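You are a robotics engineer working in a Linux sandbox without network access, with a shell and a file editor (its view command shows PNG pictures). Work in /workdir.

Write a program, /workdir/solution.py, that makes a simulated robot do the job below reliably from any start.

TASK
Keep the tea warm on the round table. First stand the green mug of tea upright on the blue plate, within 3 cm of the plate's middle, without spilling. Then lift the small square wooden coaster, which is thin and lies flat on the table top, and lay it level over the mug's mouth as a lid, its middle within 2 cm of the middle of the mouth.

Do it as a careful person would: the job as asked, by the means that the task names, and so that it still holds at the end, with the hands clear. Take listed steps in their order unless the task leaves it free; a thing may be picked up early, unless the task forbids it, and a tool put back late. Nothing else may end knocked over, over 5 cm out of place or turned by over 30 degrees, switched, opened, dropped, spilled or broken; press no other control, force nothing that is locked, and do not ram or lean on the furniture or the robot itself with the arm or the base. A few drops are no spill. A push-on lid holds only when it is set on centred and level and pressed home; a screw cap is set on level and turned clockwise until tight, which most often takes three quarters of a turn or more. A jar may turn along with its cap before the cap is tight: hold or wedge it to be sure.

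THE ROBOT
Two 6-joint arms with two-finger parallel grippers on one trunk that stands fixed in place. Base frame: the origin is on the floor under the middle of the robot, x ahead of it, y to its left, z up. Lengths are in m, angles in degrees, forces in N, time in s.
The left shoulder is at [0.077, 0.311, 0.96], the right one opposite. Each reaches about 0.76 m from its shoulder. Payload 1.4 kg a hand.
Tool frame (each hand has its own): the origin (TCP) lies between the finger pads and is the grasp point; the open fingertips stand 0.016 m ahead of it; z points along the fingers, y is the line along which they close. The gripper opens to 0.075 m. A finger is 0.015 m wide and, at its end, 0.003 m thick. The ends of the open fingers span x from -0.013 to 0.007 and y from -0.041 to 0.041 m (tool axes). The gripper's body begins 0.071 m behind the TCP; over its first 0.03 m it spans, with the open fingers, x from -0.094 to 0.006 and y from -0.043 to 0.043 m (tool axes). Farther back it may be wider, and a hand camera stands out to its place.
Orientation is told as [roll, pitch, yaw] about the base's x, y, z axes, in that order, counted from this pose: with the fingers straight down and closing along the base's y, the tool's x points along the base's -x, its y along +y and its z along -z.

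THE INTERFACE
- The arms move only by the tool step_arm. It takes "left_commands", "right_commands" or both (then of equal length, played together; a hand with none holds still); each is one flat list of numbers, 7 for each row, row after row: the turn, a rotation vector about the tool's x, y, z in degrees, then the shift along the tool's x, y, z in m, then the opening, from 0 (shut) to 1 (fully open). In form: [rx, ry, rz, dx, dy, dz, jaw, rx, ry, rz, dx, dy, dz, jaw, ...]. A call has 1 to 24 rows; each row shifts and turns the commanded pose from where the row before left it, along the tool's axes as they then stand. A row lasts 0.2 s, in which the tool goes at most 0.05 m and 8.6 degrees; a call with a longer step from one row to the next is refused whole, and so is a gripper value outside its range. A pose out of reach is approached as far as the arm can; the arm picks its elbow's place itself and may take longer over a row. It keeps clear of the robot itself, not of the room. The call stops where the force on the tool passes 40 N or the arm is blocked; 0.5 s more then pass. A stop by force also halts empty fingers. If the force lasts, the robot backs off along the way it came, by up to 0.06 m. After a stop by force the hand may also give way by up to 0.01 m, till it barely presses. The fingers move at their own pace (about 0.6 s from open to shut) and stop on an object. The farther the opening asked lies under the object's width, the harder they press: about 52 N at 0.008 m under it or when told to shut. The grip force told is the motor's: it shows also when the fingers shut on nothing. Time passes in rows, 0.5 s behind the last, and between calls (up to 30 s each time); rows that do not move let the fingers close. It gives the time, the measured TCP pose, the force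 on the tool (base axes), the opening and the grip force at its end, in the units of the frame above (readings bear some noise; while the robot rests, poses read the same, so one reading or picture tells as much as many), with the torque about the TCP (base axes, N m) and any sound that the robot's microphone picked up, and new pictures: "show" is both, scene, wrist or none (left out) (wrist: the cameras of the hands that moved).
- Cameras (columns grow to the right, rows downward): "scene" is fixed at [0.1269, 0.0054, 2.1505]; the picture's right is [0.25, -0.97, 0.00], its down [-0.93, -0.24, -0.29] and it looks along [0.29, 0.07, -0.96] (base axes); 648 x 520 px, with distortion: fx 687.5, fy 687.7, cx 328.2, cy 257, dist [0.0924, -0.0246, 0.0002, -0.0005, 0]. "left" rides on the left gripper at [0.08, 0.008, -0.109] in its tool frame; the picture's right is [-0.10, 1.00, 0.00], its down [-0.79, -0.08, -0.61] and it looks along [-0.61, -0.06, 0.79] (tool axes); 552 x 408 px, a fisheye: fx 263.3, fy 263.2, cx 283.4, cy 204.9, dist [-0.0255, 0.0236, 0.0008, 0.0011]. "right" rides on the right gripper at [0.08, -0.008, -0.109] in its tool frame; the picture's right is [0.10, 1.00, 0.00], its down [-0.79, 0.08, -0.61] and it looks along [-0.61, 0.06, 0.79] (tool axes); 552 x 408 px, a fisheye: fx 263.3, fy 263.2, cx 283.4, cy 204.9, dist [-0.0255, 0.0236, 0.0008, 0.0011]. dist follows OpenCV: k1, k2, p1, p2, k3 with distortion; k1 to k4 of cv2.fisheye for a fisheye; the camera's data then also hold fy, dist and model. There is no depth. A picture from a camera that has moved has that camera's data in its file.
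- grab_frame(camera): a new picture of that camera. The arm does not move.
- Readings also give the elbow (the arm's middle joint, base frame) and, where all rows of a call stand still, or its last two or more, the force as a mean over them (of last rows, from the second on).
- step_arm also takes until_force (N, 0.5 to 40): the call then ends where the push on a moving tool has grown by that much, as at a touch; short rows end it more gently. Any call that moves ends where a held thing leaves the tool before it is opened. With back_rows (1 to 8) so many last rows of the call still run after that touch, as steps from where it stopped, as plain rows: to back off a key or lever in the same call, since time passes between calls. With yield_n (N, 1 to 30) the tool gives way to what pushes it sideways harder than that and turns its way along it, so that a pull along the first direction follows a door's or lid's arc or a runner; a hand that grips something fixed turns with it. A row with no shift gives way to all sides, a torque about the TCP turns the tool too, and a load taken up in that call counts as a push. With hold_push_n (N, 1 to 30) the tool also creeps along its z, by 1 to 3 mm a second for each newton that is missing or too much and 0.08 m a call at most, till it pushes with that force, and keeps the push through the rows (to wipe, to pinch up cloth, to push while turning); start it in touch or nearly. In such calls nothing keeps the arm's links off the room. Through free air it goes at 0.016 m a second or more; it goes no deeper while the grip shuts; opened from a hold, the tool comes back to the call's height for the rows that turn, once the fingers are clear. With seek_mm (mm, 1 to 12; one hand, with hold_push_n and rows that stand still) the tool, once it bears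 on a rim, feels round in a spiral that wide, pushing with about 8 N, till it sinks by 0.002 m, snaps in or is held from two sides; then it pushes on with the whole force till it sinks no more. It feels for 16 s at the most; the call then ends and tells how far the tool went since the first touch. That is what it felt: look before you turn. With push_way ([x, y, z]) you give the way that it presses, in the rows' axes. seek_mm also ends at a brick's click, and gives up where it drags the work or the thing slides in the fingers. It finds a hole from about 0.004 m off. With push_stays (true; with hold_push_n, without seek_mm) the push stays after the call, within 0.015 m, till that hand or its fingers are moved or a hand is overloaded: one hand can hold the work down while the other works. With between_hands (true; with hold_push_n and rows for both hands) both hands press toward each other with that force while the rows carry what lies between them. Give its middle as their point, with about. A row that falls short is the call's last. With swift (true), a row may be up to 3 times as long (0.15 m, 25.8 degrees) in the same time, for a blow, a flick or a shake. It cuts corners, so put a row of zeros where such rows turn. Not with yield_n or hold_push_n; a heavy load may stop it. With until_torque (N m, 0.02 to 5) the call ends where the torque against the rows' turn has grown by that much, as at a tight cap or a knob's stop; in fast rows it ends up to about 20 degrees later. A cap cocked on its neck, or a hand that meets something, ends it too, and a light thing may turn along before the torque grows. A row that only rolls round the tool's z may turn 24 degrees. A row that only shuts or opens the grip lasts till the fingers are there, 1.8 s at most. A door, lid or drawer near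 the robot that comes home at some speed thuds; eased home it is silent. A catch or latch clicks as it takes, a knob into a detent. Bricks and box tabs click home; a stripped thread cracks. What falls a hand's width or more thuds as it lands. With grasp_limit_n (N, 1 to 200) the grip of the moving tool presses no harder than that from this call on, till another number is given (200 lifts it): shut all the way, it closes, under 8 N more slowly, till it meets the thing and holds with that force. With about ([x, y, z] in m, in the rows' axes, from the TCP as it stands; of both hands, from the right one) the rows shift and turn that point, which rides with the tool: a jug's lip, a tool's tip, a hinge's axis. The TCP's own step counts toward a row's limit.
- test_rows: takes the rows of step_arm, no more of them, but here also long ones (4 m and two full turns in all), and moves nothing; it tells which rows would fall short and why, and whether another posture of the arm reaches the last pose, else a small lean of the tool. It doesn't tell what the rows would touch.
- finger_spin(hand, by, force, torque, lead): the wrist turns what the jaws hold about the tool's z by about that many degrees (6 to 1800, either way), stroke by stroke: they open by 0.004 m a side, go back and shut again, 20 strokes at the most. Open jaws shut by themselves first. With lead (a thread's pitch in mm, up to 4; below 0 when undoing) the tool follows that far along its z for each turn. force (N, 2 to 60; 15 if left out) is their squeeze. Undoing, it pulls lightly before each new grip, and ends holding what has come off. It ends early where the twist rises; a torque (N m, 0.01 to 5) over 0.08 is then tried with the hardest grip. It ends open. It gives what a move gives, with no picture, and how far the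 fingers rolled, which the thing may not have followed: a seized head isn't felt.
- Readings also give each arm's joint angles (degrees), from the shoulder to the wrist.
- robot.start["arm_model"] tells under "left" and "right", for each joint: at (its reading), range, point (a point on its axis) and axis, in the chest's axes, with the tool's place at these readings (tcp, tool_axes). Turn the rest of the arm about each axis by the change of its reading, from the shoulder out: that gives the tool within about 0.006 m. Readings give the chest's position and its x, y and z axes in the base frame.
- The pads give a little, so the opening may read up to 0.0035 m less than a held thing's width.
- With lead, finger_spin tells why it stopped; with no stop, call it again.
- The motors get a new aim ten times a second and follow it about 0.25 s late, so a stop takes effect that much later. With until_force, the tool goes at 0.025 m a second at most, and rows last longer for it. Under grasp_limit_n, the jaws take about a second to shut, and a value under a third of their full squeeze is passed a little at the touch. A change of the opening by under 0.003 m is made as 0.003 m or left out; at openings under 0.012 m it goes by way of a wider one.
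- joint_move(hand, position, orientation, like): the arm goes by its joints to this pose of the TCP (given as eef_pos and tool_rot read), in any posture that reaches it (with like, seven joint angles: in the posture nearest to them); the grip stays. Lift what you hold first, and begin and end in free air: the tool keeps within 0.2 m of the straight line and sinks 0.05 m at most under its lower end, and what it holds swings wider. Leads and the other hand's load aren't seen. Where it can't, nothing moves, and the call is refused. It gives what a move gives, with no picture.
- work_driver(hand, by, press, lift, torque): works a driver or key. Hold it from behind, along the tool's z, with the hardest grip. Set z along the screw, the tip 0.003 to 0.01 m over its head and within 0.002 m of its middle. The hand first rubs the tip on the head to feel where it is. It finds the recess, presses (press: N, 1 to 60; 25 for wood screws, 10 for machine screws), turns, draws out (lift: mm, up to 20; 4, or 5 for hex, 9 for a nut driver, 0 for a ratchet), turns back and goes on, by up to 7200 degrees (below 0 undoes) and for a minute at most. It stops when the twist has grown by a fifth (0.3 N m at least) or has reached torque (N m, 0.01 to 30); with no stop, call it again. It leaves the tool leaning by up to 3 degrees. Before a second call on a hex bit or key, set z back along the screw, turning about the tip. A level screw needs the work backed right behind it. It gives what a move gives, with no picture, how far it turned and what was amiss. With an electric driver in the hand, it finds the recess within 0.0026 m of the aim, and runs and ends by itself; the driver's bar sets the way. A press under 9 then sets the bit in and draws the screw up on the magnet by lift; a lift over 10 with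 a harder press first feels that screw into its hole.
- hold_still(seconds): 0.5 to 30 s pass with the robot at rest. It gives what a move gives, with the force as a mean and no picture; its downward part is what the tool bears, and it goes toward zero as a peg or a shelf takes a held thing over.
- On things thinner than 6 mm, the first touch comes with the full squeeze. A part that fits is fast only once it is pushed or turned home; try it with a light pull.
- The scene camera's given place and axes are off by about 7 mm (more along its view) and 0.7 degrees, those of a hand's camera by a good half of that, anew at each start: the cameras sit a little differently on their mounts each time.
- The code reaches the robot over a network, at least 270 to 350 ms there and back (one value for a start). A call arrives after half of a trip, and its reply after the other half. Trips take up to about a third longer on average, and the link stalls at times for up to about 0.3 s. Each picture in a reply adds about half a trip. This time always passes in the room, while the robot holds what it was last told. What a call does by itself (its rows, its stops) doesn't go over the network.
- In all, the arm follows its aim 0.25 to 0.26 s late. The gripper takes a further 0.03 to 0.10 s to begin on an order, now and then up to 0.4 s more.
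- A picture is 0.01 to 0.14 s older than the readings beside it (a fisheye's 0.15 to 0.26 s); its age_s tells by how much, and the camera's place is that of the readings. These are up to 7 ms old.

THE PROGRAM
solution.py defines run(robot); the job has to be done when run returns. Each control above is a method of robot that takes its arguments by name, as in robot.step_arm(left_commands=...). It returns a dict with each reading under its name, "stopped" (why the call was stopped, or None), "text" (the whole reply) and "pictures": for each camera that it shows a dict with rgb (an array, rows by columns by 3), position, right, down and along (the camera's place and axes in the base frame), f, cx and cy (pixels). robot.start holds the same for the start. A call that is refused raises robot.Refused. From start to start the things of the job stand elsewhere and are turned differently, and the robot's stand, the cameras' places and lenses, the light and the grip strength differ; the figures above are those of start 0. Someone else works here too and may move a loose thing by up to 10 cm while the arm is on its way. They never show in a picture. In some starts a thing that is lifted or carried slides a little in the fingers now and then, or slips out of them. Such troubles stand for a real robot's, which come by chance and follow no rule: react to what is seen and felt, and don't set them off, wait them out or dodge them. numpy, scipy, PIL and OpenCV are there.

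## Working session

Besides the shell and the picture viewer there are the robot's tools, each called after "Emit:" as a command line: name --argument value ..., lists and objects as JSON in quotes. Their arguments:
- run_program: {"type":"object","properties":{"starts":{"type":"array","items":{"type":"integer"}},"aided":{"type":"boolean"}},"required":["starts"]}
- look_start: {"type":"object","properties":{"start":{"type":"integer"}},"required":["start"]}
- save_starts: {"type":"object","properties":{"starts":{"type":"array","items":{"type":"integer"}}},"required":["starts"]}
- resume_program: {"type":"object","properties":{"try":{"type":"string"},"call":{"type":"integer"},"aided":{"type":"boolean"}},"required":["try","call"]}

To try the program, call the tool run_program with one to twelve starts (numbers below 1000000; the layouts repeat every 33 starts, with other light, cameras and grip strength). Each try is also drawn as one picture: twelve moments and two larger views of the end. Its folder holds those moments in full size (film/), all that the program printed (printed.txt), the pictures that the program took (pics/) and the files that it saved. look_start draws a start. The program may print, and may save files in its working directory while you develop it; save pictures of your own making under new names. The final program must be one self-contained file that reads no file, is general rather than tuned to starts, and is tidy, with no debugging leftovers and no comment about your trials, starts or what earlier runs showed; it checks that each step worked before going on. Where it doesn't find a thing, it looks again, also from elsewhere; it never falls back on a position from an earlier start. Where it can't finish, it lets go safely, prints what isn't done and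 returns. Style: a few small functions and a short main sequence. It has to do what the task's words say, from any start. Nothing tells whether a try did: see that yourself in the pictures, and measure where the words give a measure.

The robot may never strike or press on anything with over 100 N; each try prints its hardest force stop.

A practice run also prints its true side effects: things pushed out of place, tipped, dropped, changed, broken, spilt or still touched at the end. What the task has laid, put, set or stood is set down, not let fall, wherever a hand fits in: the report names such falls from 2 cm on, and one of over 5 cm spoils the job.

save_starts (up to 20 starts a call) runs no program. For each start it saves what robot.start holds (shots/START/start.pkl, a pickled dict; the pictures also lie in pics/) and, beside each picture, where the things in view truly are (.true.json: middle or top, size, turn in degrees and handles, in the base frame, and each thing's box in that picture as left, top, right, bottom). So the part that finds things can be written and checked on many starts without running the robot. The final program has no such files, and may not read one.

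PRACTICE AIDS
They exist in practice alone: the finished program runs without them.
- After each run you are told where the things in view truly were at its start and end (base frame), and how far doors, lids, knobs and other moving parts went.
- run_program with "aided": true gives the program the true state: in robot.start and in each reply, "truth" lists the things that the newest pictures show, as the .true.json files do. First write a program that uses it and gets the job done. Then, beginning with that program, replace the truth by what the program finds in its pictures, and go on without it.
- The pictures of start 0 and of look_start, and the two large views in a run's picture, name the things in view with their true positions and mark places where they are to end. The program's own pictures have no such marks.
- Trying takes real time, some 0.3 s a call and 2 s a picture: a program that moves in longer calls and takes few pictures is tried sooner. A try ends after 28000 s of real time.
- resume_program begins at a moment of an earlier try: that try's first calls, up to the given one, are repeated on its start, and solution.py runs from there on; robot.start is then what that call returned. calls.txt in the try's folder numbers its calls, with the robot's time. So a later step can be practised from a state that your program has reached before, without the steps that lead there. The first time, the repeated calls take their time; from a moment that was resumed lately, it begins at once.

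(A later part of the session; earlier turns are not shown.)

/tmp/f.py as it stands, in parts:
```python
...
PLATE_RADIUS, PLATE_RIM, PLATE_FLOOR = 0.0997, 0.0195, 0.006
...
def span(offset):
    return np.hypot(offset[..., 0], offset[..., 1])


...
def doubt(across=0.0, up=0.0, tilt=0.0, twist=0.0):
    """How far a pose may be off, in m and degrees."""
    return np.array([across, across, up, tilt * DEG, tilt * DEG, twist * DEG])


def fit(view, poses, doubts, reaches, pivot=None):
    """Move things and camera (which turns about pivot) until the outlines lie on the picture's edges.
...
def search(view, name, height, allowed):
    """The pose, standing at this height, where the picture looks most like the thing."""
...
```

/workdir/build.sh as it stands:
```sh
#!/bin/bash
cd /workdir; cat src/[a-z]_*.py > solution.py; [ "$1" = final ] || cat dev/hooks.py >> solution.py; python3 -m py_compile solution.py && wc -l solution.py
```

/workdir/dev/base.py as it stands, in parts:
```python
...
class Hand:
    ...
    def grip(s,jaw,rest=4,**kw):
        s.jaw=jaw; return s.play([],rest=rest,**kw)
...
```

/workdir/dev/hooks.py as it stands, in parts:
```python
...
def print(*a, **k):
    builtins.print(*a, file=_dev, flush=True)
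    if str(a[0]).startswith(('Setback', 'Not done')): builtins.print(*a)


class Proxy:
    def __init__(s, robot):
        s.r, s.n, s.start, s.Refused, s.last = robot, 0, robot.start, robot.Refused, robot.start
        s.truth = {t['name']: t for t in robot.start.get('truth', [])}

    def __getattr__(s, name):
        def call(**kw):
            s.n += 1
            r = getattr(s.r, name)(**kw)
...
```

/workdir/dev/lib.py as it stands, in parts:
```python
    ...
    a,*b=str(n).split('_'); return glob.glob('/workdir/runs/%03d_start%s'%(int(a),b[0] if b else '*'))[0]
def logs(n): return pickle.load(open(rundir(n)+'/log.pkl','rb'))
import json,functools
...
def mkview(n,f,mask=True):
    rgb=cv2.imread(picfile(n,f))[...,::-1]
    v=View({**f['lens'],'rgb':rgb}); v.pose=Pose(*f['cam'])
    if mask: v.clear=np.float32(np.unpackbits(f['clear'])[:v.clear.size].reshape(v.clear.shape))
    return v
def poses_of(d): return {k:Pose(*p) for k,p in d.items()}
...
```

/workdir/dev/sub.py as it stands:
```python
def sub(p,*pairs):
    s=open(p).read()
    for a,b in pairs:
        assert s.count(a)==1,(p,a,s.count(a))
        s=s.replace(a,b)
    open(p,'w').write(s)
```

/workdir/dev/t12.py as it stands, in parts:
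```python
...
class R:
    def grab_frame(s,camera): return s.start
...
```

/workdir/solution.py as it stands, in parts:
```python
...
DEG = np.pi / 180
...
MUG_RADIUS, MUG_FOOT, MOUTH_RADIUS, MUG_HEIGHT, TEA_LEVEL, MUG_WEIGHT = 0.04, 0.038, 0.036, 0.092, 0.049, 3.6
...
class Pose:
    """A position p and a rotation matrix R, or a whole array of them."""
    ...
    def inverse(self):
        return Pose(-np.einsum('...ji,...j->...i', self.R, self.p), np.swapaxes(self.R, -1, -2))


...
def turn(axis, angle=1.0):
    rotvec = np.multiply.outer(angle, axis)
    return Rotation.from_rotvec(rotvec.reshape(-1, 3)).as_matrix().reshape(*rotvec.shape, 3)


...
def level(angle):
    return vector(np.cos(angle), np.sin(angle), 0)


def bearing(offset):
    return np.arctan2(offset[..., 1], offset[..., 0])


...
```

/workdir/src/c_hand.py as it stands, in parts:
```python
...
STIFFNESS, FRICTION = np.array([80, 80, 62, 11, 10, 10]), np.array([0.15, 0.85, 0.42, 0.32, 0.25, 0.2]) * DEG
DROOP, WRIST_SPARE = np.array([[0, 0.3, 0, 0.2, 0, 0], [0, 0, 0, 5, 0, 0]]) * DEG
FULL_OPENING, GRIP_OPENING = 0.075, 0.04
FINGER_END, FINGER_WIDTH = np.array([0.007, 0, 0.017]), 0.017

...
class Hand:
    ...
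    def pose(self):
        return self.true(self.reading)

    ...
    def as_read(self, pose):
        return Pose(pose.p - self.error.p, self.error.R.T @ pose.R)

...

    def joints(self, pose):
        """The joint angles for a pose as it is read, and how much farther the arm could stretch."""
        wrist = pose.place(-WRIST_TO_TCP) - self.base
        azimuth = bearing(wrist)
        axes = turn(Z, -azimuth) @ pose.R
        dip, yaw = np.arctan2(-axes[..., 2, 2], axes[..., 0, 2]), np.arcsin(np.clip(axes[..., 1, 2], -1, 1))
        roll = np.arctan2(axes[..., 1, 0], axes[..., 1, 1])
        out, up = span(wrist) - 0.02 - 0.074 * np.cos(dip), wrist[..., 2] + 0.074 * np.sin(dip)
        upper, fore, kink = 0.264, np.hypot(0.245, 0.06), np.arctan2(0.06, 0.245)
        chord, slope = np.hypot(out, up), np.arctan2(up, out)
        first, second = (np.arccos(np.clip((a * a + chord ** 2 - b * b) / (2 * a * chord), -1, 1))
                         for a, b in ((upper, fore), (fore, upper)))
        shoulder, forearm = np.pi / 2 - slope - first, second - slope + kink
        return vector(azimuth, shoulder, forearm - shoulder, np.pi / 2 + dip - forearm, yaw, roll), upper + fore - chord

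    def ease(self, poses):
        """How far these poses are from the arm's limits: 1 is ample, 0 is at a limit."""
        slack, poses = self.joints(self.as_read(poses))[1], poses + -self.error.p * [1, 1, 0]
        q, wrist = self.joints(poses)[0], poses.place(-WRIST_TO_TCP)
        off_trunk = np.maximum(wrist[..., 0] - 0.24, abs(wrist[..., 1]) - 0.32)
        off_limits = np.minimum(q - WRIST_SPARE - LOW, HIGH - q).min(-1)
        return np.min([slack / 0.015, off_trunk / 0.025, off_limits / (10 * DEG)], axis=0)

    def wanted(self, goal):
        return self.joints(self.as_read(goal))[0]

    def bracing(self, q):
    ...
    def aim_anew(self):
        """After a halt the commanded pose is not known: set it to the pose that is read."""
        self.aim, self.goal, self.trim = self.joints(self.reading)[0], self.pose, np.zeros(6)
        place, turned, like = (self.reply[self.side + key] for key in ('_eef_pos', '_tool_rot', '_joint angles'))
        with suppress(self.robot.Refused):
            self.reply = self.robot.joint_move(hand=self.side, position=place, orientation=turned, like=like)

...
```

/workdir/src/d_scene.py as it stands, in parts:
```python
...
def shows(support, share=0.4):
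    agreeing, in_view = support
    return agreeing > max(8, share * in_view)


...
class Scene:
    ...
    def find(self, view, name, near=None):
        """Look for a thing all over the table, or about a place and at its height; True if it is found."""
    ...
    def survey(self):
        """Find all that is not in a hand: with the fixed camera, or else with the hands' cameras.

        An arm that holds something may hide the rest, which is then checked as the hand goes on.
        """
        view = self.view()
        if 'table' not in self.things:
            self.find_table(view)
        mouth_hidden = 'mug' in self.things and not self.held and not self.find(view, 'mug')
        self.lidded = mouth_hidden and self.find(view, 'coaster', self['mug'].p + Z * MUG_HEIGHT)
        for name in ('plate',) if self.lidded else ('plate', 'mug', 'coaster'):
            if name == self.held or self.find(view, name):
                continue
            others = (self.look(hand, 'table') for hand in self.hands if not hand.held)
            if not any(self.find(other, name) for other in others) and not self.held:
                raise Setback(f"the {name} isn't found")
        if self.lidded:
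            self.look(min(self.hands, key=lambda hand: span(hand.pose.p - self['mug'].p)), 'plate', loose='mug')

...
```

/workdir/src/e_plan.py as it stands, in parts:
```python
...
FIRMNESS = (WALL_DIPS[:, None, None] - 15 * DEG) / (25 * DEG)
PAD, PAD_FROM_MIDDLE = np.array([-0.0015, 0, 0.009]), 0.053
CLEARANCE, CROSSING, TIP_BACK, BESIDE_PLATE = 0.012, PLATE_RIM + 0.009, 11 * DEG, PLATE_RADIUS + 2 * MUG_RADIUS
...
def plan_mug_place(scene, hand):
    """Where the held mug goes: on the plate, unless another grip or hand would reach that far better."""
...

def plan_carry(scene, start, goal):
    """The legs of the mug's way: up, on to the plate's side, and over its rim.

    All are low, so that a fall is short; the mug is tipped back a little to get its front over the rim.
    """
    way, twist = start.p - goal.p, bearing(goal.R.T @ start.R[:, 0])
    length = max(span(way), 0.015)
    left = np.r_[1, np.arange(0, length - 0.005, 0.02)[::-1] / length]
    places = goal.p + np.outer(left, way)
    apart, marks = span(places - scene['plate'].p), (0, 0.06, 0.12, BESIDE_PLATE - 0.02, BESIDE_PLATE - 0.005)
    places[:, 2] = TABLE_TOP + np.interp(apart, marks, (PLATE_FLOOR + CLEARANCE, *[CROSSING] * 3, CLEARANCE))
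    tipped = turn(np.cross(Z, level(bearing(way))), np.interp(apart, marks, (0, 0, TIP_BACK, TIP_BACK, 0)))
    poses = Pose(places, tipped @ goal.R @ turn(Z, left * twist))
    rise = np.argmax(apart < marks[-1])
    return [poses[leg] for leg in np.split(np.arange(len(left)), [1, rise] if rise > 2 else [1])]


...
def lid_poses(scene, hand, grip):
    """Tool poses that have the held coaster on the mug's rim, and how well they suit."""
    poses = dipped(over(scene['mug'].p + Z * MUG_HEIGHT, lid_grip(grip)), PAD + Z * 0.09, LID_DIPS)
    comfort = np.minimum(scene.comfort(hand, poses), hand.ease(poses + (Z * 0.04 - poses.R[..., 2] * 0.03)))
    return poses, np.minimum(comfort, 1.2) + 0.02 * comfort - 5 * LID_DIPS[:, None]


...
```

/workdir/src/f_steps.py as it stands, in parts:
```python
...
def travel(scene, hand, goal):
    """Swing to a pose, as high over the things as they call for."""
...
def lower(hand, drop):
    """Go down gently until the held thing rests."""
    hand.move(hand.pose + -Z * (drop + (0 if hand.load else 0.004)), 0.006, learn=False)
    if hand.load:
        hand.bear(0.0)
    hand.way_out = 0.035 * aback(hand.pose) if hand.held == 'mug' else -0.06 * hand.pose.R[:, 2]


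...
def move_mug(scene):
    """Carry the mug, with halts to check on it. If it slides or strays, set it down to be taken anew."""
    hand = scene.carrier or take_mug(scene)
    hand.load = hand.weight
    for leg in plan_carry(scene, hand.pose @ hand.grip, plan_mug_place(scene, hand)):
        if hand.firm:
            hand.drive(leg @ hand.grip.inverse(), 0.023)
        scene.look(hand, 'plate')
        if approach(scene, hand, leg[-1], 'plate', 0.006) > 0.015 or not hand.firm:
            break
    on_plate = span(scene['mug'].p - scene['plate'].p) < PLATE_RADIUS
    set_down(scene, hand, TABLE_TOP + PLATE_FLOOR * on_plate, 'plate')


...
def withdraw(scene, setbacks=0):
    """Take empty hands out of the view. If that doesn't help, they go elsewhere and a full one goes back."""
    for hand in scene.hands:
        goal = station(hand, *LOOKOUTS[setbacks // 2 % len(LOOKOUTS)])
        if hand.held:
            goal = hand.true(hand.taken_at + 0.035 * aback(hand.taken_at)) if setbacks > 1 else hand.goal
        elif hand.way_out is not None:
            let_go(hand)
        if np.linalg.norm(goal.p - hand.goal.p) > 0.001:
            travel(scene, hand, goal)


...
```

```bash
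cd /workdir; grep -l "plan_edge" dev/t*.py; cat dev/$(grep -l "plan_edge" dev/t*.py | xargs -n1 basename | sort -V | tail -1); head -5 dev/mc_none.txt; ls shots | wc -l; nproc
```

```text
dev/t10.py
dev/t31.py
dev/t41.py
"""the planning chain on perturbed layouts"""
import sys; sys.path.insert(0,'/workdir/dev')
from t40 import *
from geo import load
tab=pickle.load(open('/workdir/dev/tab.pkl','rb'))
@functools.lru_cache(None)
def layout(i):
    T=load(i)[1]; co=T['wooden coaster']
    return {'table':Pose(np.r_[tab[i][:2],TABLE_TOP]),'plate':Pose(np.r_[T['waffle plate']['top'][:2],TABLE_TOP]),
      'mug':Pose(np.r_[np.array(T['green mug']['centre'][:2])+[0,0.018],TABLE_TOP],turn(Z,-90*DEG)),'coaster':Pose(np.r_[co['centre'][:2],TABLE_TOP],turn(Z,co['yaw']*DEG))}
dip=lambda p:round(-np.arcsin(p.R[2,2])/DEG)
def shove(sc,name,rng):
    rad={'mug':0.06,'plate':0.1,'coaster':0.06}
    for _ in range(50):
        p=sc[name].p+rng.uniform(0.04,0.1)*level(rng.uniform(0,7))
        if sc.inset(p)>rad[name] and span(p-sc['table'].p)>TRAY_RADIUS+rad[name] and all(span(p-sc[o].p)>rad[o]+rad[name] for o in rad if o!=name):
            sc.things[name]=Pose(p,sc[name].R); return
def chain(i,seed,moved,lid=True):
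    rng=np.random.default_rng([i,seed]); off=np.r_[rng.normal(0,0.012,2),0]
    hs=[mkhand('left'),mkhand('right')]; sc=mkscene({},hs); sc.things={k:v+off for k,v in layout(i).items()}
    errs={h.side:Pose(off+rng.normal(0,0.005,3),turn(rng.normal(0,1.6,3)*DEG)) for h in hs}
    out=''; 
    if moved in('mug','plate'): shove(sc,moved,rng)
    try:
        for k in range(6):
            h,p=plan_mug(sc,hs); h.error=errs[h.side]; h,p=plan_mug(sc,[h])
            h.grip=Pose(rng.normal(0,0.001,3),turn(rng.normal(0,0.7,3)*DEG))@p.inverse()@sc['mug']; h.held='mug'
            d=plan_mug_place(sc,h); c=mug_comfort(sc,h,d@h.grip.inverse()); h.held=None
            out+='%s%d/%.1f '%(h.side[0],dip(p),c)
            sc.things['mug']=d+np.r_[rng.normal(0,0.003,2),0]
            if sc.plated: break
        else: return out+'LOOP'
        if not lid: return out
        if moved=='coaster': shove(sc,moved,rng)
        for k in range(6):
            if plan_pinch(sc): break
            e=plan_edge(sc); h,p,gl=plan_press(sc,hs,e); h.error=errs[h.side]; h,p,gl=plan_press(sc,[h],e)
            out+='| %s%d d%.2f '%(h.side[0],dip(p),span(gl-sc['coaster'].p))
            n=rng.normal(0,0.004,2); inw=level(bearing(sc['table'].p-gl))
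            sc.things['coaster']=Pose(gl+inw*rng.uniform(-0.001,0.003)+np.cross(Z,inw)*n[0],sc['coaster'].R@turn(Z,rng.normal(0,4)*DEG))
        else: return out+'LOOP'
        h,p,g=plan_pinch(sc); h.error=errs[h.side]; h.held='coaster'; h.grip=g
        out+='| pinch %s %.1f lay %.1f'%(h.side[0],sc.comfort(h,p),lid_poses(sc,h,g)[1].max())
    except Setback as e: out+='SETBACK '+str(e)
    return out
if __name__=='__main__':
    moved,n,lid=sys.argv[1],int(sys.argv[2]),int(sys.argv[3])
    for i in range(33):
        for s in range(n): print(i,s,chain(i,s,moved,lid),flush=True)
0 0 l46/1.5 
0 1 l44/1.3 
0 2 l38/1.0 
0 3 l40/1.4 
0 4 l44/1.4 
33
2
```

```bash
cd /workdir; cat > /tmp/e.py <<'E'
import sys; sys.path.insert(0,'/workdir/dev')
from sub import sub
sub('src/c_hand.py',
("DROOP, WRIST_SPARE = np.array([[0, 0.3, 0, 0.2, 0, 0], [0, 0, 0, 5, 0, 0]]) * DEG\n",
 "DROOP, WRIST_SPARE = np.array([[0, 0.3, 0, 0.2, 0, 0], [0, 0, 0, 5, 0, 0]]) * DEG\nSTRETCH_SPARE = 0.006\n"),
('''    def joints(self, pose):
        """The joint angles for a pose as it is read, and how much farther the arm could stretch."""''',
'''    def joints(self, pose, spare=0.0):
        """The joint angles for a pose as it is read, keeping some stretch to spare, and how much the pose leaves."""'''),
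('''        chord, slope = np.hypot(out, up), np.arctan2(up, out)
''','''        slack, slope = upper + fore - np.hypot(out, up), np.arctan2(up, out)
        chord = upper + fore - np.maximum(slack, spare)
'''),
("np.pi / 2 + dip - forearm, yaw, roll), upper + fore - chord","np.pi / 2 + dip - forearm, yaw, roll), slack"),
('''        return self.joints(self.as_read(goal))[0]
''','''        """The joint angles for a goal. A straight arm is unsteady, so it stays short of a goal that far off."""
        return self.joints(self.as_read(goal), STRETCH_SPARE)[0]
'''),
('''"""After a halt the commanded pose is not known: set it to the pose that is read."""''',
 '''"""Set the commanded pose, which a halt or a limit may have shifted, to the pose that is read."""'''),
)
sub('src/d_scene.py',
('''        mouth_hidden = 'mug' in self.things and not self.held and not self.find(view, 'mug')
        self.lidded = mouth_hidden and self.find(view, 'coaster', self['mug'].p + Z * MUG_HEIGHT)
''','''        self.lidded = self.plated and not self.held and self.find(view, 'coaster', self['mug'].p + Z * MUG_HEIGHT)
'''))
sub('src/e_plan.py',
("def plan_carry(scene, start, goal):","def plan_carry(scene, hand, goal):"),
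('''    All are low, so that a fall is short; the mug is tipped back a little to get its front over the rim.
    """
''','''    All are low, so that a fall is short; as far as the arm allows, the mug is tipped back to clear the rim.
    """
    start = hand.pose @ hand.grip
'''),
('''    tipped = turn(np.cross(Z, level(bearing(way))), np.interp(apart, marks, (0, 0, TIP_BACK, TIP_BACK, 0)))
    poses = Pose(places, tipped @ goal.R @ turn(Z, left * twist))
''','''    tips = np.outer((1, 0.7, 0.4), np.interp(apart, marks, (0, 0, TIP_BACK, TIP_BACK, 0)))
    ways = Pose(places, turn(np.cross(Z, level(bearing(way))), tips) @ goal.R @ turn(Z, left * twist))
    poses = ways[np.argmax(hand.ease(ways @ hand.grip.inverse()).min(1).clip(max=0.4))]
'''))
sub('src/f_steps.py',
("plan_carry(scene, hand.pose @ hand.grip, plan_mug_place(scene, hand))","plan_carry(scene, hand, plan_mug_place(scene, hand))"),
('''        if np.linalg.norm(goal.p - hand.goal.p) > 0.001:
            travel(scene, hand, goal)
''','''        if np.linalg.norm(goal.p - hand.goal.p) > 0.015:
            travel(scene, hand, goal)
            if not hand.held:
                hand.aim_anew()
'''))
E
python3 /tmp/e.py; ./build.sh; awk 'length>120' solution.py | head -3; cat dev/t40.py | head -30
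```

```text
1311 solution.py
    LOG.append(dict(lens={k: v for k, v in view.lens.items() if k != 'rgb'}, cam=P(view.pose), clear=np.packbits(view.clear > 0.5),
        print('   look', fs and fs[0]['lens']['file'], anchor, 'err', mm(hand.error.p), rotvec(hand.error.R) / DEG, 'chg', mm(hand.error.p - before.p), 'miss', mm(miss), rotvec(hand.pose.R @ hand.goal.R.T) / DEG,
              ('held %s tilt %s grip %s' % (mm(s[hand.held].p), s[hand.held].R[:2, 2] / DEG, mm(hand.grip.p)) if hand.held else ''),
import sys; sys.path.insert(0,'/workdir/dev')
from lib import *
np.set_printoptions(precision=2,suppress=True,linewidth=220)
def mkhand(side,ep=(0,0,0),er=(0,0,0)):
    h=Hand.__new__(Hand); h.side=side; h.outward=1 if side=='left' else -1
    h.base=np.array([0.06,0.3*h.outward,0.96]); h.error=Pose(np.array(ep)/1000,turn(np.array(er)*DEG)); h.held=h.grip=None
    return h
def mkscene(t,hands):
    sc=Scene.__new__(Scene); sc.hands=hands; sc.lidded=False
    sc.things={k:Pose(np.array(p)/1000,turn(Z,y*DEG)) for k,(p,y) in t.items()}
    return sc
if __name__=='__main__':
    t={'table': ([1077, -82, 780], 0), 'plate': ([667, -75, 780], 0), 'mug': ([617, 99, 780], -87), 'coaster': ([682, -256, 780], 33)}
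    l,r=mkhand('left',(17,-6,1),(2,-1.4,-1.2)),mkhand('right')
    sc=mkscene(t,[l,r]); mug=sc['mug']
    poses=over(mug.p,wall_grips(),mug.R)
    print('dips ',WALL_DIPS/DEG)
    for h in (l,r):
        take=np.minimum(mug_comfort(sc,h,poses,['mug']),FIRMNESS); d=delivery(sc,h)
        print(h.side,'take',take.max(-1).T,'deliver',d[...,0].T,sep='\n')
    h,g=plan_mug(sc,sc.hands); print(h.side,-np.arcsin(g.R[2,2])/DEG)
```

```bash
cd /workdir; cat > /tmp/e.py <<'E'
import sys; sys.path.insert(0,'/workdir/dev')
from sub import sub
sub('src/d_scene.py',
('''        self.lidded = self.plated and not self.held and self.find(view, 'coaster', self['mug'].p + Z * MUG_HEIGHT)
''','''        served = 'mug' in self.things and not self.held and span(self['mug'].p - self['plate'].p) < PLATE_RADIUS / 2
        self.lidded = served and self.find(view, 'coaster', self['mug'].p + Z * MUG_HEIGHT)
'''))
E
python3 /tmp/e.py; ./build.sh
cat > dev/t48.py <<'E'
"""lid search on survey pictures with the mug on the plate"""
from lib import *
res=[]
for d in sorted(glob.glob('/workdir/runs/02[689]*')+glob.glob('/workdir/runs/03[0179]*')):
    if not os.path.exists(d+'/log.pkl'): continue
    n=os.path.basename(d).replace('start',''); L=logs(n); plate=mug=None; done=set()
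    for f in L:
        if not f['lens']['file'].endswith('scene') or f['ctx']: continue
        o=poses_of(f['out'])
        if 'plate' in o and shows(f['sup']['plate']): plate=o['plate']
        if 'mug' in o and shows(f['sup']['mug']): mug=o['mug']
        if 'mug' in o and mug is not None and span(mug.p-plate.p)<0.05 and f['lens']['file'] not in done:
            done.add(f['lens']['file']); v=mkview(n,f,False); near=mug.p+Z*MUG_HEIGHT
            g=search(v,'coaster',near[2],lambda p:span(p-near)<0.04)
            p,s=fit(v,{'coaster':g},{'coaster':doubt(0.01,twist=5)},(6,4,3,3))
            a,b=s['coaster']; res.append((f['sup']['mug'][0],a,b,n,f['lens']['file'],span(p['coaster'].p-near)*1000))
res.sort(key=lambda r:r[1])
no=[r for r in res if r[0]>17]; yes=[r for r in res if r[0]<=17]
print(len(no),len(yes))
for r in no[-6:]: print('no lid ',r)
for r in sorted(yes,key=lambda r:r[1]/max(r[2],1))[:12]: print('lid ',r)
print([r for r in res if r[3]=='039_260'][-2:])
E
cd dev; timeout 560 python3 t48.py
```

```text
1312 solution.pyTraceback (most recent call last):
  File "/workdir/dev/t48.py", line 13, in <module>
    done.add(f['lens']['file']); v=mkview(n,f,False); near=mug.p+Z*MUG_HEIGHT
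                                   ~~~~~~^^^^^^^^^^^
  File "/workdir/dev/lib.py", line 19, in mkview
    rgb=cv2.imread(picfile(n,f))[...,::-1]
                   ~~~~~~~^^^^^
  File "/workdir/dev/lib.py", line 15, in picfile
    if 'k' in f['lens']: return picindex(n,cam)[f['lens']['k']]
                                ~~~~~~~~~~~~~~~^^^^^^^^^^^^^^^^
IndexError: list index out of range
```

```bash
cd /workdir/dev; sed -i "s/done.add(f\['lens'\]\['file'\]); v=mkview(n,f,False); near=mug.p+Z\*MUG_HEIGHT/done.add(f['lens']['file']); near=mug.p+Z*MUG_HEIGHT\n            try: v=mkview(n,f,False)\n            except IndexError: print('skip',n); continue/" t48.py; timeout 560 python3 t48.py 2>&1 | uniq -c
```

```text
      1 skip 026_12
      1 skip 026_17
      1 skip 026_18
      1 skip 026_19
      1 skip 026_21
      1 skip 026_23
      1 skip 026_24
      1 skip 026_25
      1 skip 026_29
      1 skip 026_31
      1 skip 026_32
      1 skip 026_9
      3 skip 028_101
      4 skip 028_107
      3 skip 028_109
      4 skip 028_110
      3 skip 028_111
      3 skip 028_112
      3 skip 028_113
      4 skip 028_114
      3 skip 028_115
     23 skip 028_117
      3 skip 028_125
      4 skip 028_130
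      1 101 45
      1 no lid  (np.float64(40.81587980745136), np.float64(10.560986078521761), np.float64(57.90768403694481), '031_149', '063_scene', np.float64(35.87360932173394))
      1 no lid  (np.float64(41.67111882933092), np.float64(10.56100019692777), np.float64(57.90780837926585), '031_149', '101_scene', np.float64(35.870081037567104))
      1 no lid  (np.float64(41.67051995917695), np.float64(10.56104736618098), np.float64(57.90798178968369), '031_149', '087_scene', np.float64(35.837721343822224))
      1 no lid  (np.float64(41.67071327658657), np.float64(10.561347520681778), np.float64(57.909664788818006), '031_149', '117_scene', np.float64(35.98950302862536))
      1 no lid  (np.float64(32.293263633958475), np.float64(11.115609779423018), np.float64(56.17230967033267), '030_104', '052_scene', np.float64(35.049948587944314))
      1 no lid  (np.float64(29.00430930012067), np.float64(11.47091960645362), np.float64(53.76723780526886), '037_182', '059_scene', np.float64(37.29533411542841))
      1 lid  (np.float64(14.576841792176815), np.float64(4.018143124266951), np.float64(38.39308375825152), '037_32', '036_scene', np.float64(36.968932922200096))
      1 lid  (np.float64(0.0), np.float64(33.467393706016765), np.float64(42.233898958768414), '031_151', '093_scene', np.float64(5.903746499277046))
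      1 lid  (np.float64(6.968173125363606), np.float64(32.5546302890112), np.float64(36.089415143382546), '030_163', '110_scene', np.float64(10.683216748380357))
      1 lid  (np.float64(0.0), np.float64(44.43682488350621), np.float64(47.659026375926466), '031_157', '091_scene', np.float64(7.837244414869536))
      1 lid  (np.float64(6.059718656576854), np.float64(40.80354904404486), np.float64(42.97440634791324), '030_141', '138_scene', np.float64(8.352376978128534))
      1 lid  (np.float64(0.0), np.float64(47.424393701942705), np.float64(49.191873660076745), '029_124', '091_scene', np.float64(7.729731864428164))
      1 lid  (np.float64(0.0), np.float64(50.7943272613315), np.float64(52.2915484475659), '030_118', '101_scene', np.float64(9.207521833785737))
      1 lid  (np.float64(0.0), np.float64(64.80038654918613), np.float64(66.53034358360841), '031_149', '148_scene', np.float64(13.60888110268468))
      1 lid  (np.float64(9.608730775390441), np.float64(56.97520217700696), np.float64(58.137082286235334), '031_153', '081_scene', np.float64(18.216082778203447))
      1 lid  (np.float64(0.0), np.float64(74.42882694404074), np.float64(75.40488814611638), '029_120', '083_scene', np.float64(11.525684530523643))
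      1 lid  (np.float64(5.7951859362408), np.float64(53.74332397739209), np.float64(54.231519381110736), '031_196', '114_scene', np.float64(13.61960438683473))
      1 lid  (np.float64(4.834584314496852), np.float64(53.31397737864337), np.float64(53.51641404923362), '031_183', '088_scene', np.float64(11.161761787836026))
      1 [(np.float64(13.41839137598811), np.float64(33.85634731182471), np.float64(33.46765372091589), '039_260', '234_scene', np.float64(28.836967460547605)), (np.float64(13.483788117477232), np.float64(34.03812986441306), np.float64(32.920320894206256), '039_260', '245_scene', np.float64(28.948613828617685))]
```

```bash
cd /workdir/dev; sed -e "s/out+='| pinch %s %.1f lay %.1f'%(h.side\[0\],sc.comfort(h,p),lid_poses(sc,h,g)\[1\].max())/P,C=lid_poses(sc,h,g); r=P[peak(C)]; out+='| pinch %s %.1f lay %.1f out %.1f'%(h.side[0],sc.comfort(h,p),C.max(),h.ease(r+-0.06*r.R[:,2]))/" t41.py > t49.py; time timeout 570 python3 t49.py none 1 1 | tee /tmp/before.txt
```

```text
0 0 l46/1.5 | r60 d0.03 | pinch r 1.9 lay 1.1 out 1.1
1 0 l46/1.1 | r60 d0.05 | pinch r 1.6 lay 1.2 out 0.9
2 0 l56/1.5 | r60 d0.11 | pinch r 1.9 lay 1.1 out 1.2
3 0 l58/2.8 | r60 d0.12 | pinch r 1.5 lay 1.0 out 0.3
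4 0 l54/1.5 | r60 d0.16 | pinch r 2.2 lay 1.2 out 0.8
5 0 l46/3.2 | r60 d0.12 | pinch r 1.6 lay 0.9 out 0.7
6 0 l58/2.1 | r60 d0.15 | pinch r 1.6 lay 1.2 out 1.2
7 0 l58/3.7 | r60 d0.12 | pinch r 1.4 lay 0.9 out 0.0
8 0 l58/2.8 | r60 d0.10 | pinch r 2.2 lay 1.0 out 0.1
9 0 l52/3.7 r28/0.7 | r60 d0.05 | pinch r 1.7 lay 1.2 out 2.0
10 0 l42/1.4 | r60 d0.10 | pinch r 1.8 lay 1.1 out 0.9
11 0 l46/1.6 | r60 d0.16 | pinch r 1.4 lay 0.9 out 0.7
12 0 l52/1.5 | r60 d0.15 | pinch r 1.6 lay 1.1 out 1.0
13 0 l58/2.9 | r60 d0.14 | pinch r 2.0 lay 1.2 out 1.1
14 0 l40/1.0 | r60 d0.06 | pinch r 1.7 lay 1.2 out 1.7
15 0 l48/1.5 | r60 d0.12 | pinch r 2.5 lay 0.9 out 0.9
16 0 l58/4.0 | r60 d0.07 | pinch r 2.2 lay 1.2 out 1.0
17 0 l58/1.6 r32/2.4 | r60 d0.06 | r60 d0.08 | pinch l 1.5 lay 1.2 out 2.4
18 0 l58/3.8 | r60 d0.13 | pinch r 1.3 lay 0.5 out -0.2
19 0 l36/0.8 | r60 d0.12 | pinch r 2.0 lay 1.1 out 1.0
20 0 l48/1.3 | r60 d0.13 | pinch r 2.3 lay 1.2 out 1.1
21 0 l40/0.8 | r60 d0.05 | pinch r 2.2 lay 1.2 out 0.8
22 0 l40/1.1 | r60 d0.12 | pinch r 2.0 lay 1.2 out 2.1
23 0 l36/0.9 | r60 d0.06 | pinch r 1.5 lay 1.2 out 2.0
24 0 l38/0.9 | r56 d0.13 | pinch l 1.8 lay 1.2 out 1.9
25 0 l38/1.3 | r60 d0.10 | pinch r 1.4 lay 1.1 out 0.9
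26 0 l48/3.8 | r60 d0.11 | pinch r 2.0 lay 1.2 out 1.1
27 0 l50/1.5 | r54 d0.11 | pinch r 2.1 lay 1.2 out 0.8
28 0 l58/4.9 | r60 d0.06 | pinch r 1.3 lay 0.9 out -0.2
29 0 l58/3.2 r50/0.7 | r58 d0.06 | r60 d0.08 | pinch r 1.8 lay 1.2 out 1.3
30 0 l44/2.4 | r60 d0.10 | pinch r 1.5 lay 0.9 out 1.2
31 0 l58/4.2 r36/0.7 | r56 d0.11 | pinch r 1.8 lay 1.2 out 1.9
32 0 l52/1.5 | r60 d0.10 | pinch r 1.7 lay 1.0 out 1.0
real	1m4.083s
user	1m2.943s
sys	0m0.480s
```

```bash
cd /workdir; cat > /tmp/e.py <<'E'
import sys; sys.path.insert(0,'/workdir/dev')
from sub import sub
sub('src/e_plan.py',
('''    comfort = np.minimum(scene.comfort(hand, poses), hand.ease(poses + (Z * 0.04 - poses.R[..., 2] * 0.03)))
''','''    above, behind = poses + (Z * 0.04 - poses.R[..., 2] * 0.03), poses + -BACK_OFF * poses.R[..., 2]
    comfort = np.min([scene.comfort(hand, poses), hand.ease(above), hand.ease(behind) + 0.4], axis=0)
'''),
("PAD, PAD_FROM_MIDDLE = np.array([-0.0015, 0, 0.009]), 0.053","PAD, PAD_FROM_MIDDLE, BACK_OFF = np.array([-0.0015, 0, 0.009]), 0.053, 0.06"))
sub('src/f_steps.py',("else -0.06 * hand.pose.R[:, 2]","else -BACK_OFF * hand.pose.R[:, 2]"))
E
python3 /tmp/e.py; ./build.sh; cd dev; timeout 570 python3 t49.py none 1 1 > /tmp/after.txt; diff /tmp/before.txt /tmp/after.txt
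```

```text
1313 solution.py
2c2
< 1 0 l46/1.1 | r60 d0.05 | pinch r 1.6 lay 1.2 out 0.9
---
> 1 0 l46/1.1 | r60 d0.05 | pinch r 1.6 lay 1.2 out 1.0
4c4
< 3 0 l58/2.8 | r60 d0.12 | pinch r 1.5 lay 1.0 out 0.3
---
> 3 0 l58/2.8 | r60 d0.12 | pinch r 1.4 lay 0.8 out 0.6
6c6
< 5 0 l46/3.2 | r60 d0.12 | pinch r 1.6 lay 0.9 out 0.7
---
> 5 0 l46/3.2 | r60 d0.12 | pinch l 1.1 lay 1.2 out 1.2
8,9c8,9
< 7 0 l58/3.7 | r60 d0.12 | pinch r 1.4 lay 0.9 out 0.0
< 8 0 l58/2.8 | r60 d0.10 | pinch r 2.2 lay 1.0 out 0.1
---
> 7 0 l58/3.7 | r60 d0.12 | pinch r 1.2 lay 0.9 out 0.6
> 8 0 l58/2.8 | r60 d0.10 | pinch r 1.4 lay 1.1 out 0.7
19c19
< 18 0 l58/3.8 | r60 d0.13 | pinch r 1.3 lay 0.5 out -0.2
---
> 18 0 l58/3.8 | r60 d0.10 | pinch l 0.7 lay 0.7 out 0.8
29c29
< 28 0 l58/4.9 | r60 d0.06 | pinch r 1.3 lay 0.9 out -0.2
---
> 28 0 l58/4.9 | r60 d0.06 | pinch r 1.3 lay 0.4 out 0.0
```

```bash
cd /workdir; cat > /tmp/e.py <<'E'
import sys; sys.path.insert(0,'/workdir/dev')
from sub import sub
sub('src/e_plan.py',
('''    above, behind = poses + (Z * 0.04 - poses.R[..., 2] * 0.03), poses + -BACK_OFF * poses.R[..., 2]
    comfort = np.min([scene.comfort(hand, poses), hand.ease(above), hand.ease(behind) + 0.4], axis=0)
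''','''    comfort = np.minimum(scene.comfort(hand, poses), hand.ease(poses + (Z * 0.04 - poses.R[..., 2] * 0.03)))
'''),
("PAD, PAD_FROM_MIDDLE, BACK_OFF = np.array([-0.0015, 0, 0.009]), 0.053, 0.06","PAD, PAD_FROM_MIDDLE = np.array([-0.0015, 0, 0.009]), 0.053"))
sub('src/f_steps.py',("else -BACK_OFF * hand.pose.R[:, 2]","else -0.06 * hand.pose.R[:, 2]"))
E
python3 /tmp/e.py; ./build.sh; diff -r old/src_038 src; sed -n 228,236p runs/039_start260/calls.txt
```

```text
1312 solution.py
diff -r old/src_038/c_hand.py src/c_hand.py
8a9
> STRETCH_SPARE = 0.006
78,79c79,80
<     def joints(self, pose):
<         """The joint angles for a pose as it is read, and how much farther the arm could stretch."""
---
>     def joints(self, pose, spare=0.0):
>         """The joint angles for a pose as it is read, keeping some stretch to spare, and how much the pose leaves."""
87c88,89
<         chord, slope = np.hypot(out, up), np.arctan2(up, out)
---
>         slack, slope = upper + fore - np.hypot(out, up), np.arctan2(up, out)
>         chord = upper + fore - np.maximum(slack, spare)
91c93
<         return vector(azimuth, shoulder, forearm - shoulder, np.pi / 2 + dip - forearm, yaw, roll), upper + fore - chord
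---
>         return vector(azimuth, shoulder, forearm - shoulder, np.pi / 2 + dip - forearm, yaw, roll), slack
102c104,105
<         return self.joints(self.as_read(goal))[0]
---
>         """The joint angles for a goal. A straight arm is unsteady, so it stays short of a goal that far off."""
>         return self.joints(self.as_read(goal), STRETCH_SPARE)[0]
138c141
<         """After a halt the commanded pose is not known: set it to the pose that is read."""
---
>         """Set the commanded pose, which a halt or a limit may have shifted, to the pose that is read."""
diff -r old/src_038/d_scene.py src/d_scene.py
88,89c88,89
<         mouth_hidden = 'mug' in self.things and not self.held and not self.find(view, 'mug')
<         self.lidded = mouth_hidden and self.find(view, 'coaster', self['mug'].p + Z * MUG_HEIGHT)
---
>         served = 'mug' in self.things and not self.held and span(self['mug'].p - self['plate'].p) < PLATE_RADIUS / 2
>         self.lidded = served and self.find(view, 'coaster', self['mug'].p + Z * MUG_HEIGHT)
diff -r old/src_038/e_plan.py src/e_plan.py
91c91
< def plan_carry(scene, start, goal):
---
> def plan_carry(scene, hand, goal):
94c94
<     All are low, so that a fall is short; the mug is tipped back a little to get its front over the rim.
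---
>     All are low, so that a fall is short; as far as the arm allows, the mug is tipped back to clear the rim.
95a96
>     start = hand.pose @ hand.grip
102,103c103,105
<     tipped = turn(np.cross(Z, level(bearing(way))), np.interp(apart, marks, (0, 0, TIP_BACK, TIP_BACK, 0)))
<     poses = Pose(places, tipped @ goal.R @ turn(Z, left * twist))
---
>     tips = np.outer((1, 0.7, 0.4), np.interp(apart, marks, (0, 0, TIP_BACK, TIP_BACK, 0)))
>     ways = Pose(places, turn(np.cross(Z, level(bearing(way))), tips) @ goal.R @ turn(Z, left * twist))
>     poses = ways[np.argmax(hand.ease(ways @ hand.grip.inverse()).min(1).clip(max=0.4))]
diff -r old/src_038/f_steps.py src/f_steps.py
140c140
<     for leg in plan_carry(scene, hand.pose @ hand.grip, plan_mug_place(scene, hand)):
---
>     for leg in plan_carry(scene, hand, plan_mug_place(scene, hand)):
219c219
<         if np.linalg.norm(goal.p - hand.goal.p) > 0.001:
---
>         if np.linalg.norm(goal.p - hand.goal.p) > 0.015:
220a221,222
>             if not hand.held:
>                 hand.aim_anew()
228 379.4 s step_arm
229 380.0 s grab_frame
230 381.7 s step_arm
231 383.6 s step_arm
232 385.6 s step_arm
233 390.7 s step_arm
234 391.1 s grab_frame
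235 392.9 s step_arm
236 394.7 s step_arm
```

Emit:
resume_program --try "039_start260" --call 233 --aided true

```text
start 260: the program crashed; ended at 391 s after 0 calls; force stops 0; side effects: none; picture: runs/040_start260/film.png
truly, at the start (base frame, m): green mug middle [0.613, 0.167, 0.826], turned -90.0 degrees; waffle plate top [0.644, -0.11, 0.786], turned -71.0 degrees; wooden coaster middle [0.689, -0.34, 0.783], turned -1.0 degrees; side plate middle [0.644, -0.11, 0.79], turned -71.0 degrees
truly, at the end (base frame, m): green mug middle [0.638, -0.136, 0.832], turned -128.0 degrees; waffle plate top [0.653, -0.124, 0.786], turned -73.0 degrees; wooden coaster middle [0.637, -0.15, 0.881], turned 33.0 degrees
truly, parts that move: bamboo turntable turns from 0 (shut) to 360 (open) degrees: 0 at the start, 0 to 0 on the way, 0 at the end
Traceback (most recent call last):
  File "solution.py", line 1308, in run
    _run(Proxy(robot))
    ~~~~^^^^^^^^^^^^^^
  File "solution.py", line 1148, in run
    scene, setbacks = Scene(robot), 0
                      ~~~~~^^^^^^^
  File "solution.py", line 1287, in init
    _init(s, robot); SCENE.append(s)
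    ~~~~~^^^^^^^^^^
  File "solution.py", line 552, in __init__
    self.robot, self.hands = robot, [Hand(robot, side) for side in ('left', 'right')]
                                     ~~~~^^^^^^^^^^^^^
  File "solution.py", line 368, in __init__
    self.mount = self.reading.inverse() @ View(robot.start['pictures'][side]).pose
                                               ~~~~~~~~~~~~~~~~~~~~~~~^^^^^^
KeyError: 'left'
```

```bash
cd /workdir; cat > /tmp/e.py <<'E'
import sys; sys.path.insert(0,'/workdir/dev')
from sub import sub
sub('dev/hooks.py',
("        s.truth = {t['name']: t for t in robot.start.get('truth', [])}\n",
"""        s.truth = {t['name']: t for t in robot.start.get('truth', [])}
        for side in ('left', 'right'):
            if side not in (s.start.get('pictures') or {}):
                s.start['pictures'] = {**(s.start.get('pictures') or {}), side: robot.grab_frame(camera=side)['pictures'][side]}
"""))
E
python3 /tmp/e.py; ./build.sh
```

```text
1315 solution.py
```

Emit:
resume_program --try "039_start260" --call 233 --aided true

```text
start 260: the program ran to its end; ended at 474 s after 52 calls; force stops 0; side effects: none; picture: runs/041_start260/film.png
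truly, at the start (base frame, m): green mug middle [0.613, 0.167, 0.826], turned -90.0 degrees; waffle plate top [0.644, -0.11, 0.786], turned -71.0 degrees; wooden coaster middle [0.689, -0.34, 0.783], turned -1.0 degrees; side plate middle [0.644, -0.11, 0.79], turned -71.0 degrees
truly, at the end (base frame, m): green mug middle [0.638, -0.136, 0.832], turned -128.0 degrees; waffle plate top [0.653, -0.124, 0.786], turned -73.0 degrees; wooden coaster middle [0.641, -0.126, 0.881], turned 60.0 degrees
Setback: the coaster isn't found
```

```bash
cd /workdir; cut -c1-240 runs/041_start260/dev.txt
```

```text
  1 t395 l travel/drive/drive [ 460  220 1003] miss [0 0 3] F [-6.6, 1.1, -3.3] gap 0.0750 trim [0. 0. 0. 0. 0. 0.]  q [-11.2  28.  -26.6 164.   -1.3   3.7]
   CAL left [-2 -1  3] [ 0. -0.  0.] {'fingers': (np.float64(80.35455110683992), np.float64(84.69134155661098))}
  3 t399 r travel/drive/drive [ 457 -219 1002] miss [-3  1  2] F [4.0, 0.4, 2.2] gap 0.0745 trim [0. 0. 0. 0. 0. 0.]  q [ 11.5  27.8 -26.  164.2   1.2  -3.7]
   CAL right [ 2  0 -6] [-0.1 -0.1  0. ] {'fingers': (np.float64(80.69895854318551), np.float64(86.05112323478978))}
  5 t403 l travel/drive/drive [ 330  429 1031] miss [ 0 -1  1] F [-1.2, -2.6, -2.9] gap 0.0750 trim [0. 0. 0. 0. 0. 0.]  q [ 33.3  -6.3  10.4 155.3 -24.9  48.6]
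  7 t407 r travel/drive/drive [ 328 -430 1030] miss [-2  0  0] F [4.5, -2.2, 3.5] gap 0.0745 trim [0. 0. 0. 0. 0. 0.]  q [-33.5  -6.3  10.5 155.6  24.7 -48.9]
   look 010_left table err [-6  5 -1] [-2.4  2.3  2.2] chg [-6  5 -1] miss [-6  5 -1] [-2.5  2.2  2.2] t125/230 p25/26 m25/42|t123/228 p25/26 m25/42  
   look 011_right table err [-4 14 -7] [2.  2.1 2.1] chg [-4 14 -7] miss [-4 15 -7] [2.1 2.1 2.2] t160/243 p34/36 m11/25|t159/243 p34/36 m12/26  
SURVEY {'table': ([1056, -65, 780], 0), 'plate': ([650, -117, 780], 0), 'mug': ([643, -116, 786], -129)} inset False t312/403 p57/70 m13/27 c20/40 t125/230 p25/26 m25/42 t123/228 p25/26 m25/42 c3/7 t160/243 p34/36 m11/25 t159/243 p34/36 m12
TRUTH {'green mug': ([0.638, -0.136, 0.832], -128.0, 0), 'waffle plate': ([0.653, -0.124, 0.786], -73.0, None), 'wooden coaster': ([0.637, -0.15, 0.881], 33.0, 0)}
Setback: the coaster isn't found
   look 013_right plate err [-4 15 -7] [2. 2. 2.] chg [1 1 0] miss [-4 15 -7] [2.1 2.1 2.1] t158/243 p31/33 m11/11 c0/0|t158/243 p32/33 m11/11 c0/0  inset 174.0
SURVEY {'table': ([1056, -65, 780], 0), 'plate': ([650, -117, 780], 0), 'mug': ([644, -117, 786], -129), 'coaster': ([633, -143, 878], 33)} inset 159 c33/32 p56/70 t158/243 p31/33 m11/11 c0/0 t158/243 p32/33 m11/11 c0/0
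TRUTH {'green mug': ([0.638, -0.136, 0.832], -128.0, 0), 'waffle plate': ([0.653, -0.124, 0.786], -73.0, None), 'wooden coaster': ([0.637, -0.15, 0.881], 33.0, 0)}
 14 t421 l travel/drive/drive [550 -94 993] miss [-1  0  6] F [1.3, -2.1, 0.7] gap 0.0400 trim [0. 0. 0. 0. 0. 0.]  q [-39.8  38.5   9.4  50.3 -11.2  94.9]
   look 015_left coaster err [  4  13 -19] [1.3 4.3 0.7] chg [ 10   8 -18] miss [ 10   8 -13] [ 3.3  1.8 -1.6] t94/167 p74/96 m71/135 c58/57|t105/166 p73/96 m70/136 c59/57  
 16 t424 l move/drive/drive [552 -93 940] miss [1 1 2] F [-0.5, 1.2, 1.8] gap 0.0400 trim [0. 0. 0. 0. 0. 0.]  q [-41.6  44.8  12.2  37.2  -8.4  93.1]
   look 017_left coaster err [  6  14 -19] [1.4 4.2 0.6] chg [1 0 0] miss [2 2 2] [ 0.2 -0.1 -0.3] t90/152 p50/50 m64/136 c52/53|t92/151 p50/50 m64/136 c52/53  
 18 t428 l move/drive/drive [551 -92 889] miss [0 2 0] F [-2.6, 3.3, 4.4] gap 0.0400 trim [-0.1  0.1 -0.  -0.1  0.1 -0. ]  q [-41.9  52.5  12.2  29.7  -7.5  92.9]
 19 t430 l move/drive/drive [ 577 -124  887] miss [0 0 3] F [-3.2, 4.1, 2.4] gap 0.0400 trim [-0.1  0.2 -0.2 -0.   0.  -0. ]  q [-42.5  59.2  -1.5  35.9  -7.2  92.9]
 20 t431 l move/drive/drive [ 578 -124  886] miss [1 0 2] F [-1.5, 0.4, -0.9] gap 0.0400 trim [-0.1  0.2 -0.2  0.2  0.1 -0. ]  q [-42.5  59.5  -1.9  36.4  -7.2  92.9]
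 21 t433 l pinch/pinch/open [ 578 -125  890] miss [ 1 -1  6] F [-2.0, 2.4, 0.8] gap 0.0046 trim [-0.2  0.2 -0.1  0.3  0.1 -0.1]  q [-42.5  59.5  -2.1  35.5  -7.3  93.1]
 22 t434 l pinch/pinch/relax [ 578 -125  891] miss [0 0 1] F [2.4, -1.8, -1.7] gap 0.0046 trim [0. 0. 0. 0. 0. 0.]  q [-42.5  59.4  -2.   35.4  -7.2  93.2]
 23 t435 l move/drive/drive [ 578 -125  891] miss [0 0 1] F [0.5, -0.1, -1.0] gap 0.0046 trim [0. 0. 0. 0. 0. 0.]  q [-42.5  59.4  -2.   35.6  -7.2  93.2]
 24 t437 l move/drive/drive [ 578 -124  925] miss [ 1  1 -1] F [3.7, -3.1, -4.3] gap 0.0046 trim [0. 0. 0. 0. 0. 0.]  q [-42.4  54.2  -1.3  40.2  -7.3  92.9]
 25 t438 l move/drive/drive [ 603 -154  939] miss [ 0  2 -1] F [-7.3, 6.8, 1.0] gap 0.0046 trim [-0.   0.  -0.  -0.1 -0.   0.1]  q [-42.9  59.8 -16.6  49.7  -6.9  92.9]
   look 026_left table err [  6  12 -24] [1.4 4.3 0.1] chg [ 0 -1 -5] miss [ 0  0 -5] [-0.1  0.3 -0.4] t102/163 p22/51 m122/136|t103/162 p22/50 m125/136|c40/45|c40/45 held [ 661 -174  926] tilt [ 4.4 -5.2] grip [33 -3 52] 
 28 t442 l travel/drive/drive [ 580 -126  932] miss [2 1 1] F [-0.5, 1.9, 2.5] gap 0.0046 trim [0. 0. 0. 0. 0. 0.]  q [-50.1  63.  -14.9  37.2  26.5  92.6]
   look 029_left mug err [  8  11 -20] [1.1 2.7 0.2] chg [ 2 -1  4] miss [3 0 5] [-0.2 -1.3  0.2] t87/121 p53/52 m104/138|t87/121 p53/52 m107/138|c39/44|c39/44 held [ 639 -120  935] tilt [-1.3  0.3] grip [30 -3 50] 
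 31 t446 l move/drive/drive [ 578 -125  910] miss [ 0  1 -1] F [-1.2, 2.5, 4.0] gap 0.0046 trim [0. 0. 0. 0. 0. 0.]  q [-50.2  64.7 -13.1  35.6  26.4  91.7]
   look 032_left mug err [  7  12 -19] [1.  2.7 0.3] chg [0 1 0] miss [-1  2 -1] [0.3 0.3 0. ] t76/103 p67/67 m78/133|t76/103 p67/67 m77/133|c32/35|c32/35 held [ 635 -116  907] tilt [ 0.3 -0.3] grip [30 -3 50] 
 34 t449 l move/drive/drive [ 578 -123  887] miss [ 0  2 -5] F [-4.5, 6.4, 3.5] gap 0.0046 trim [-0.   0.1 -0.2 -0.1  0.  -0. ]  q [-50.3  68.2 -14.7  34.1  26.9  91.6]
   look 035_left mug err [  7  12 -19] [1.  2.9 0.4] chg [0 0 0] miss [ 0  2 -5] [0.5 0.8 0.3] t30/43 p60/64 m49/61|t30/44 p60/64 m49/61|c33/37|c32/37 held [ 635 -115  884] tilt [ 0.8 -0.5] grip [30 -3 50] 
 37 t452 l move/drive/drive [ 579 -126  895] miss [1 1 2] F [-2.6, 4.1, 1.0] gap 0.0046 trim [-0.1  0.1 -0.4 -0.2  0.   0. ]  q [-50.3  68.2 -15.6  33.8  27.   91.7]
   look 038_left mug err [  8  11 -20] [1.  3.  0.4] chg [1 0 0] miss [2 0 2] [-0.3  0.  -0. ] t36/69 p60/63 m78/131|t36/69 p60/63 m77/131|c32/36|c32/36 held [ 637 -118  892] tilt [0.  0.3] grip [30 -3 50] 
 40 t456 l move/drive/drive [ 580 -127  881] miss [ 0 -1  4] F [-3.1, 4.9, 4.1] gap 0.0046 trim [-0.1  0.2 -0.5 -0.2  0.   0.1]  q [-50.3  70.9 -17.1  32.1  27.   91.8]
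   look 041_left mug err [  8  11 -19] [1.  2.9 0.3] chg [0 0 0] miss [ 0 -1  4] [-0.3 -0.4 -0. ] t24/39 p57/63 m47/59|t24/39 p57/63 m47/59|c31/36|c31/36 held [ 637 -118  879] tilt [-0.4  0.6] grip [30 -3 50] 
 43 t459 l set_down/let_go/relax [ 581 -125  882] miss [2 1 1] F [1.4, -2.5, -1.4] gap 0.0046 trim [0. 0. 0. 0. 0. 0.]  q [-50.1  70.8 -17.1  32.2  26.9  91.7]
 44 t461 l set_down/let_go/open [ 581 -126  882] miss [1 1 1] F [0.5, -0.6, -1.0] gap 0.0396 trim [0. 0. 0. 0. 0. 0.]  q [-50.2  70.8 -17.2  32.2  27.   91.7]
 45 t463 l move/drive/drive [ 526 -102  881] miss [2 1 1] F [6.4, -6.3, -7.1] gap 0.0396 trim [0. 0. 0. 0. 0. 0.]  q [-53.4  62.4   3.   20.3  30.1  92.1]
 47 t470 l travel/drive/drive [ 332  431 1033] miss [2 1 3] F [-1.3, -0.6, 0.3] gap 0.0396 trim [0. 0. 0. 0. 0. 0.]  q [ 33.6 -10.    9.5 157.  -27.1  48.8]
   look 050_right plate err [-4 16 -7] [2.1 2.1 2. ] chg [0 1 0] miss [-4 16 -7] [2.1 2.1 2. ] t159/243 p35/36 m12/12 c0/0|t158/243 p35/36 m12/12 c0/0  inset 174.1
SURVEY {'table': ([1056, -65, 780], 0), 'plate': ([650, -117, 780], 0), 'mug': ([644, -116, 786], -129), 'coaster': ([638, -118, 878], 60)} inset 167 c33/34 p61/70 t159/243 p35/36 m12/12 c0/0 t158/243 p35/36 m12/12 c0/0
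TRUTH {'green mug': ([0.638, -0.136, 0.832], -128.0, 0), 'waffle plate': ([0.653, -0.124, 0.786], -73.0, None), 'wooden coaster': ([0.641, -0.126, 0.881], 60.0, 0)}
Done: the mug stands on the plate with the coaster on it as a lid.
cpu 5 s
```

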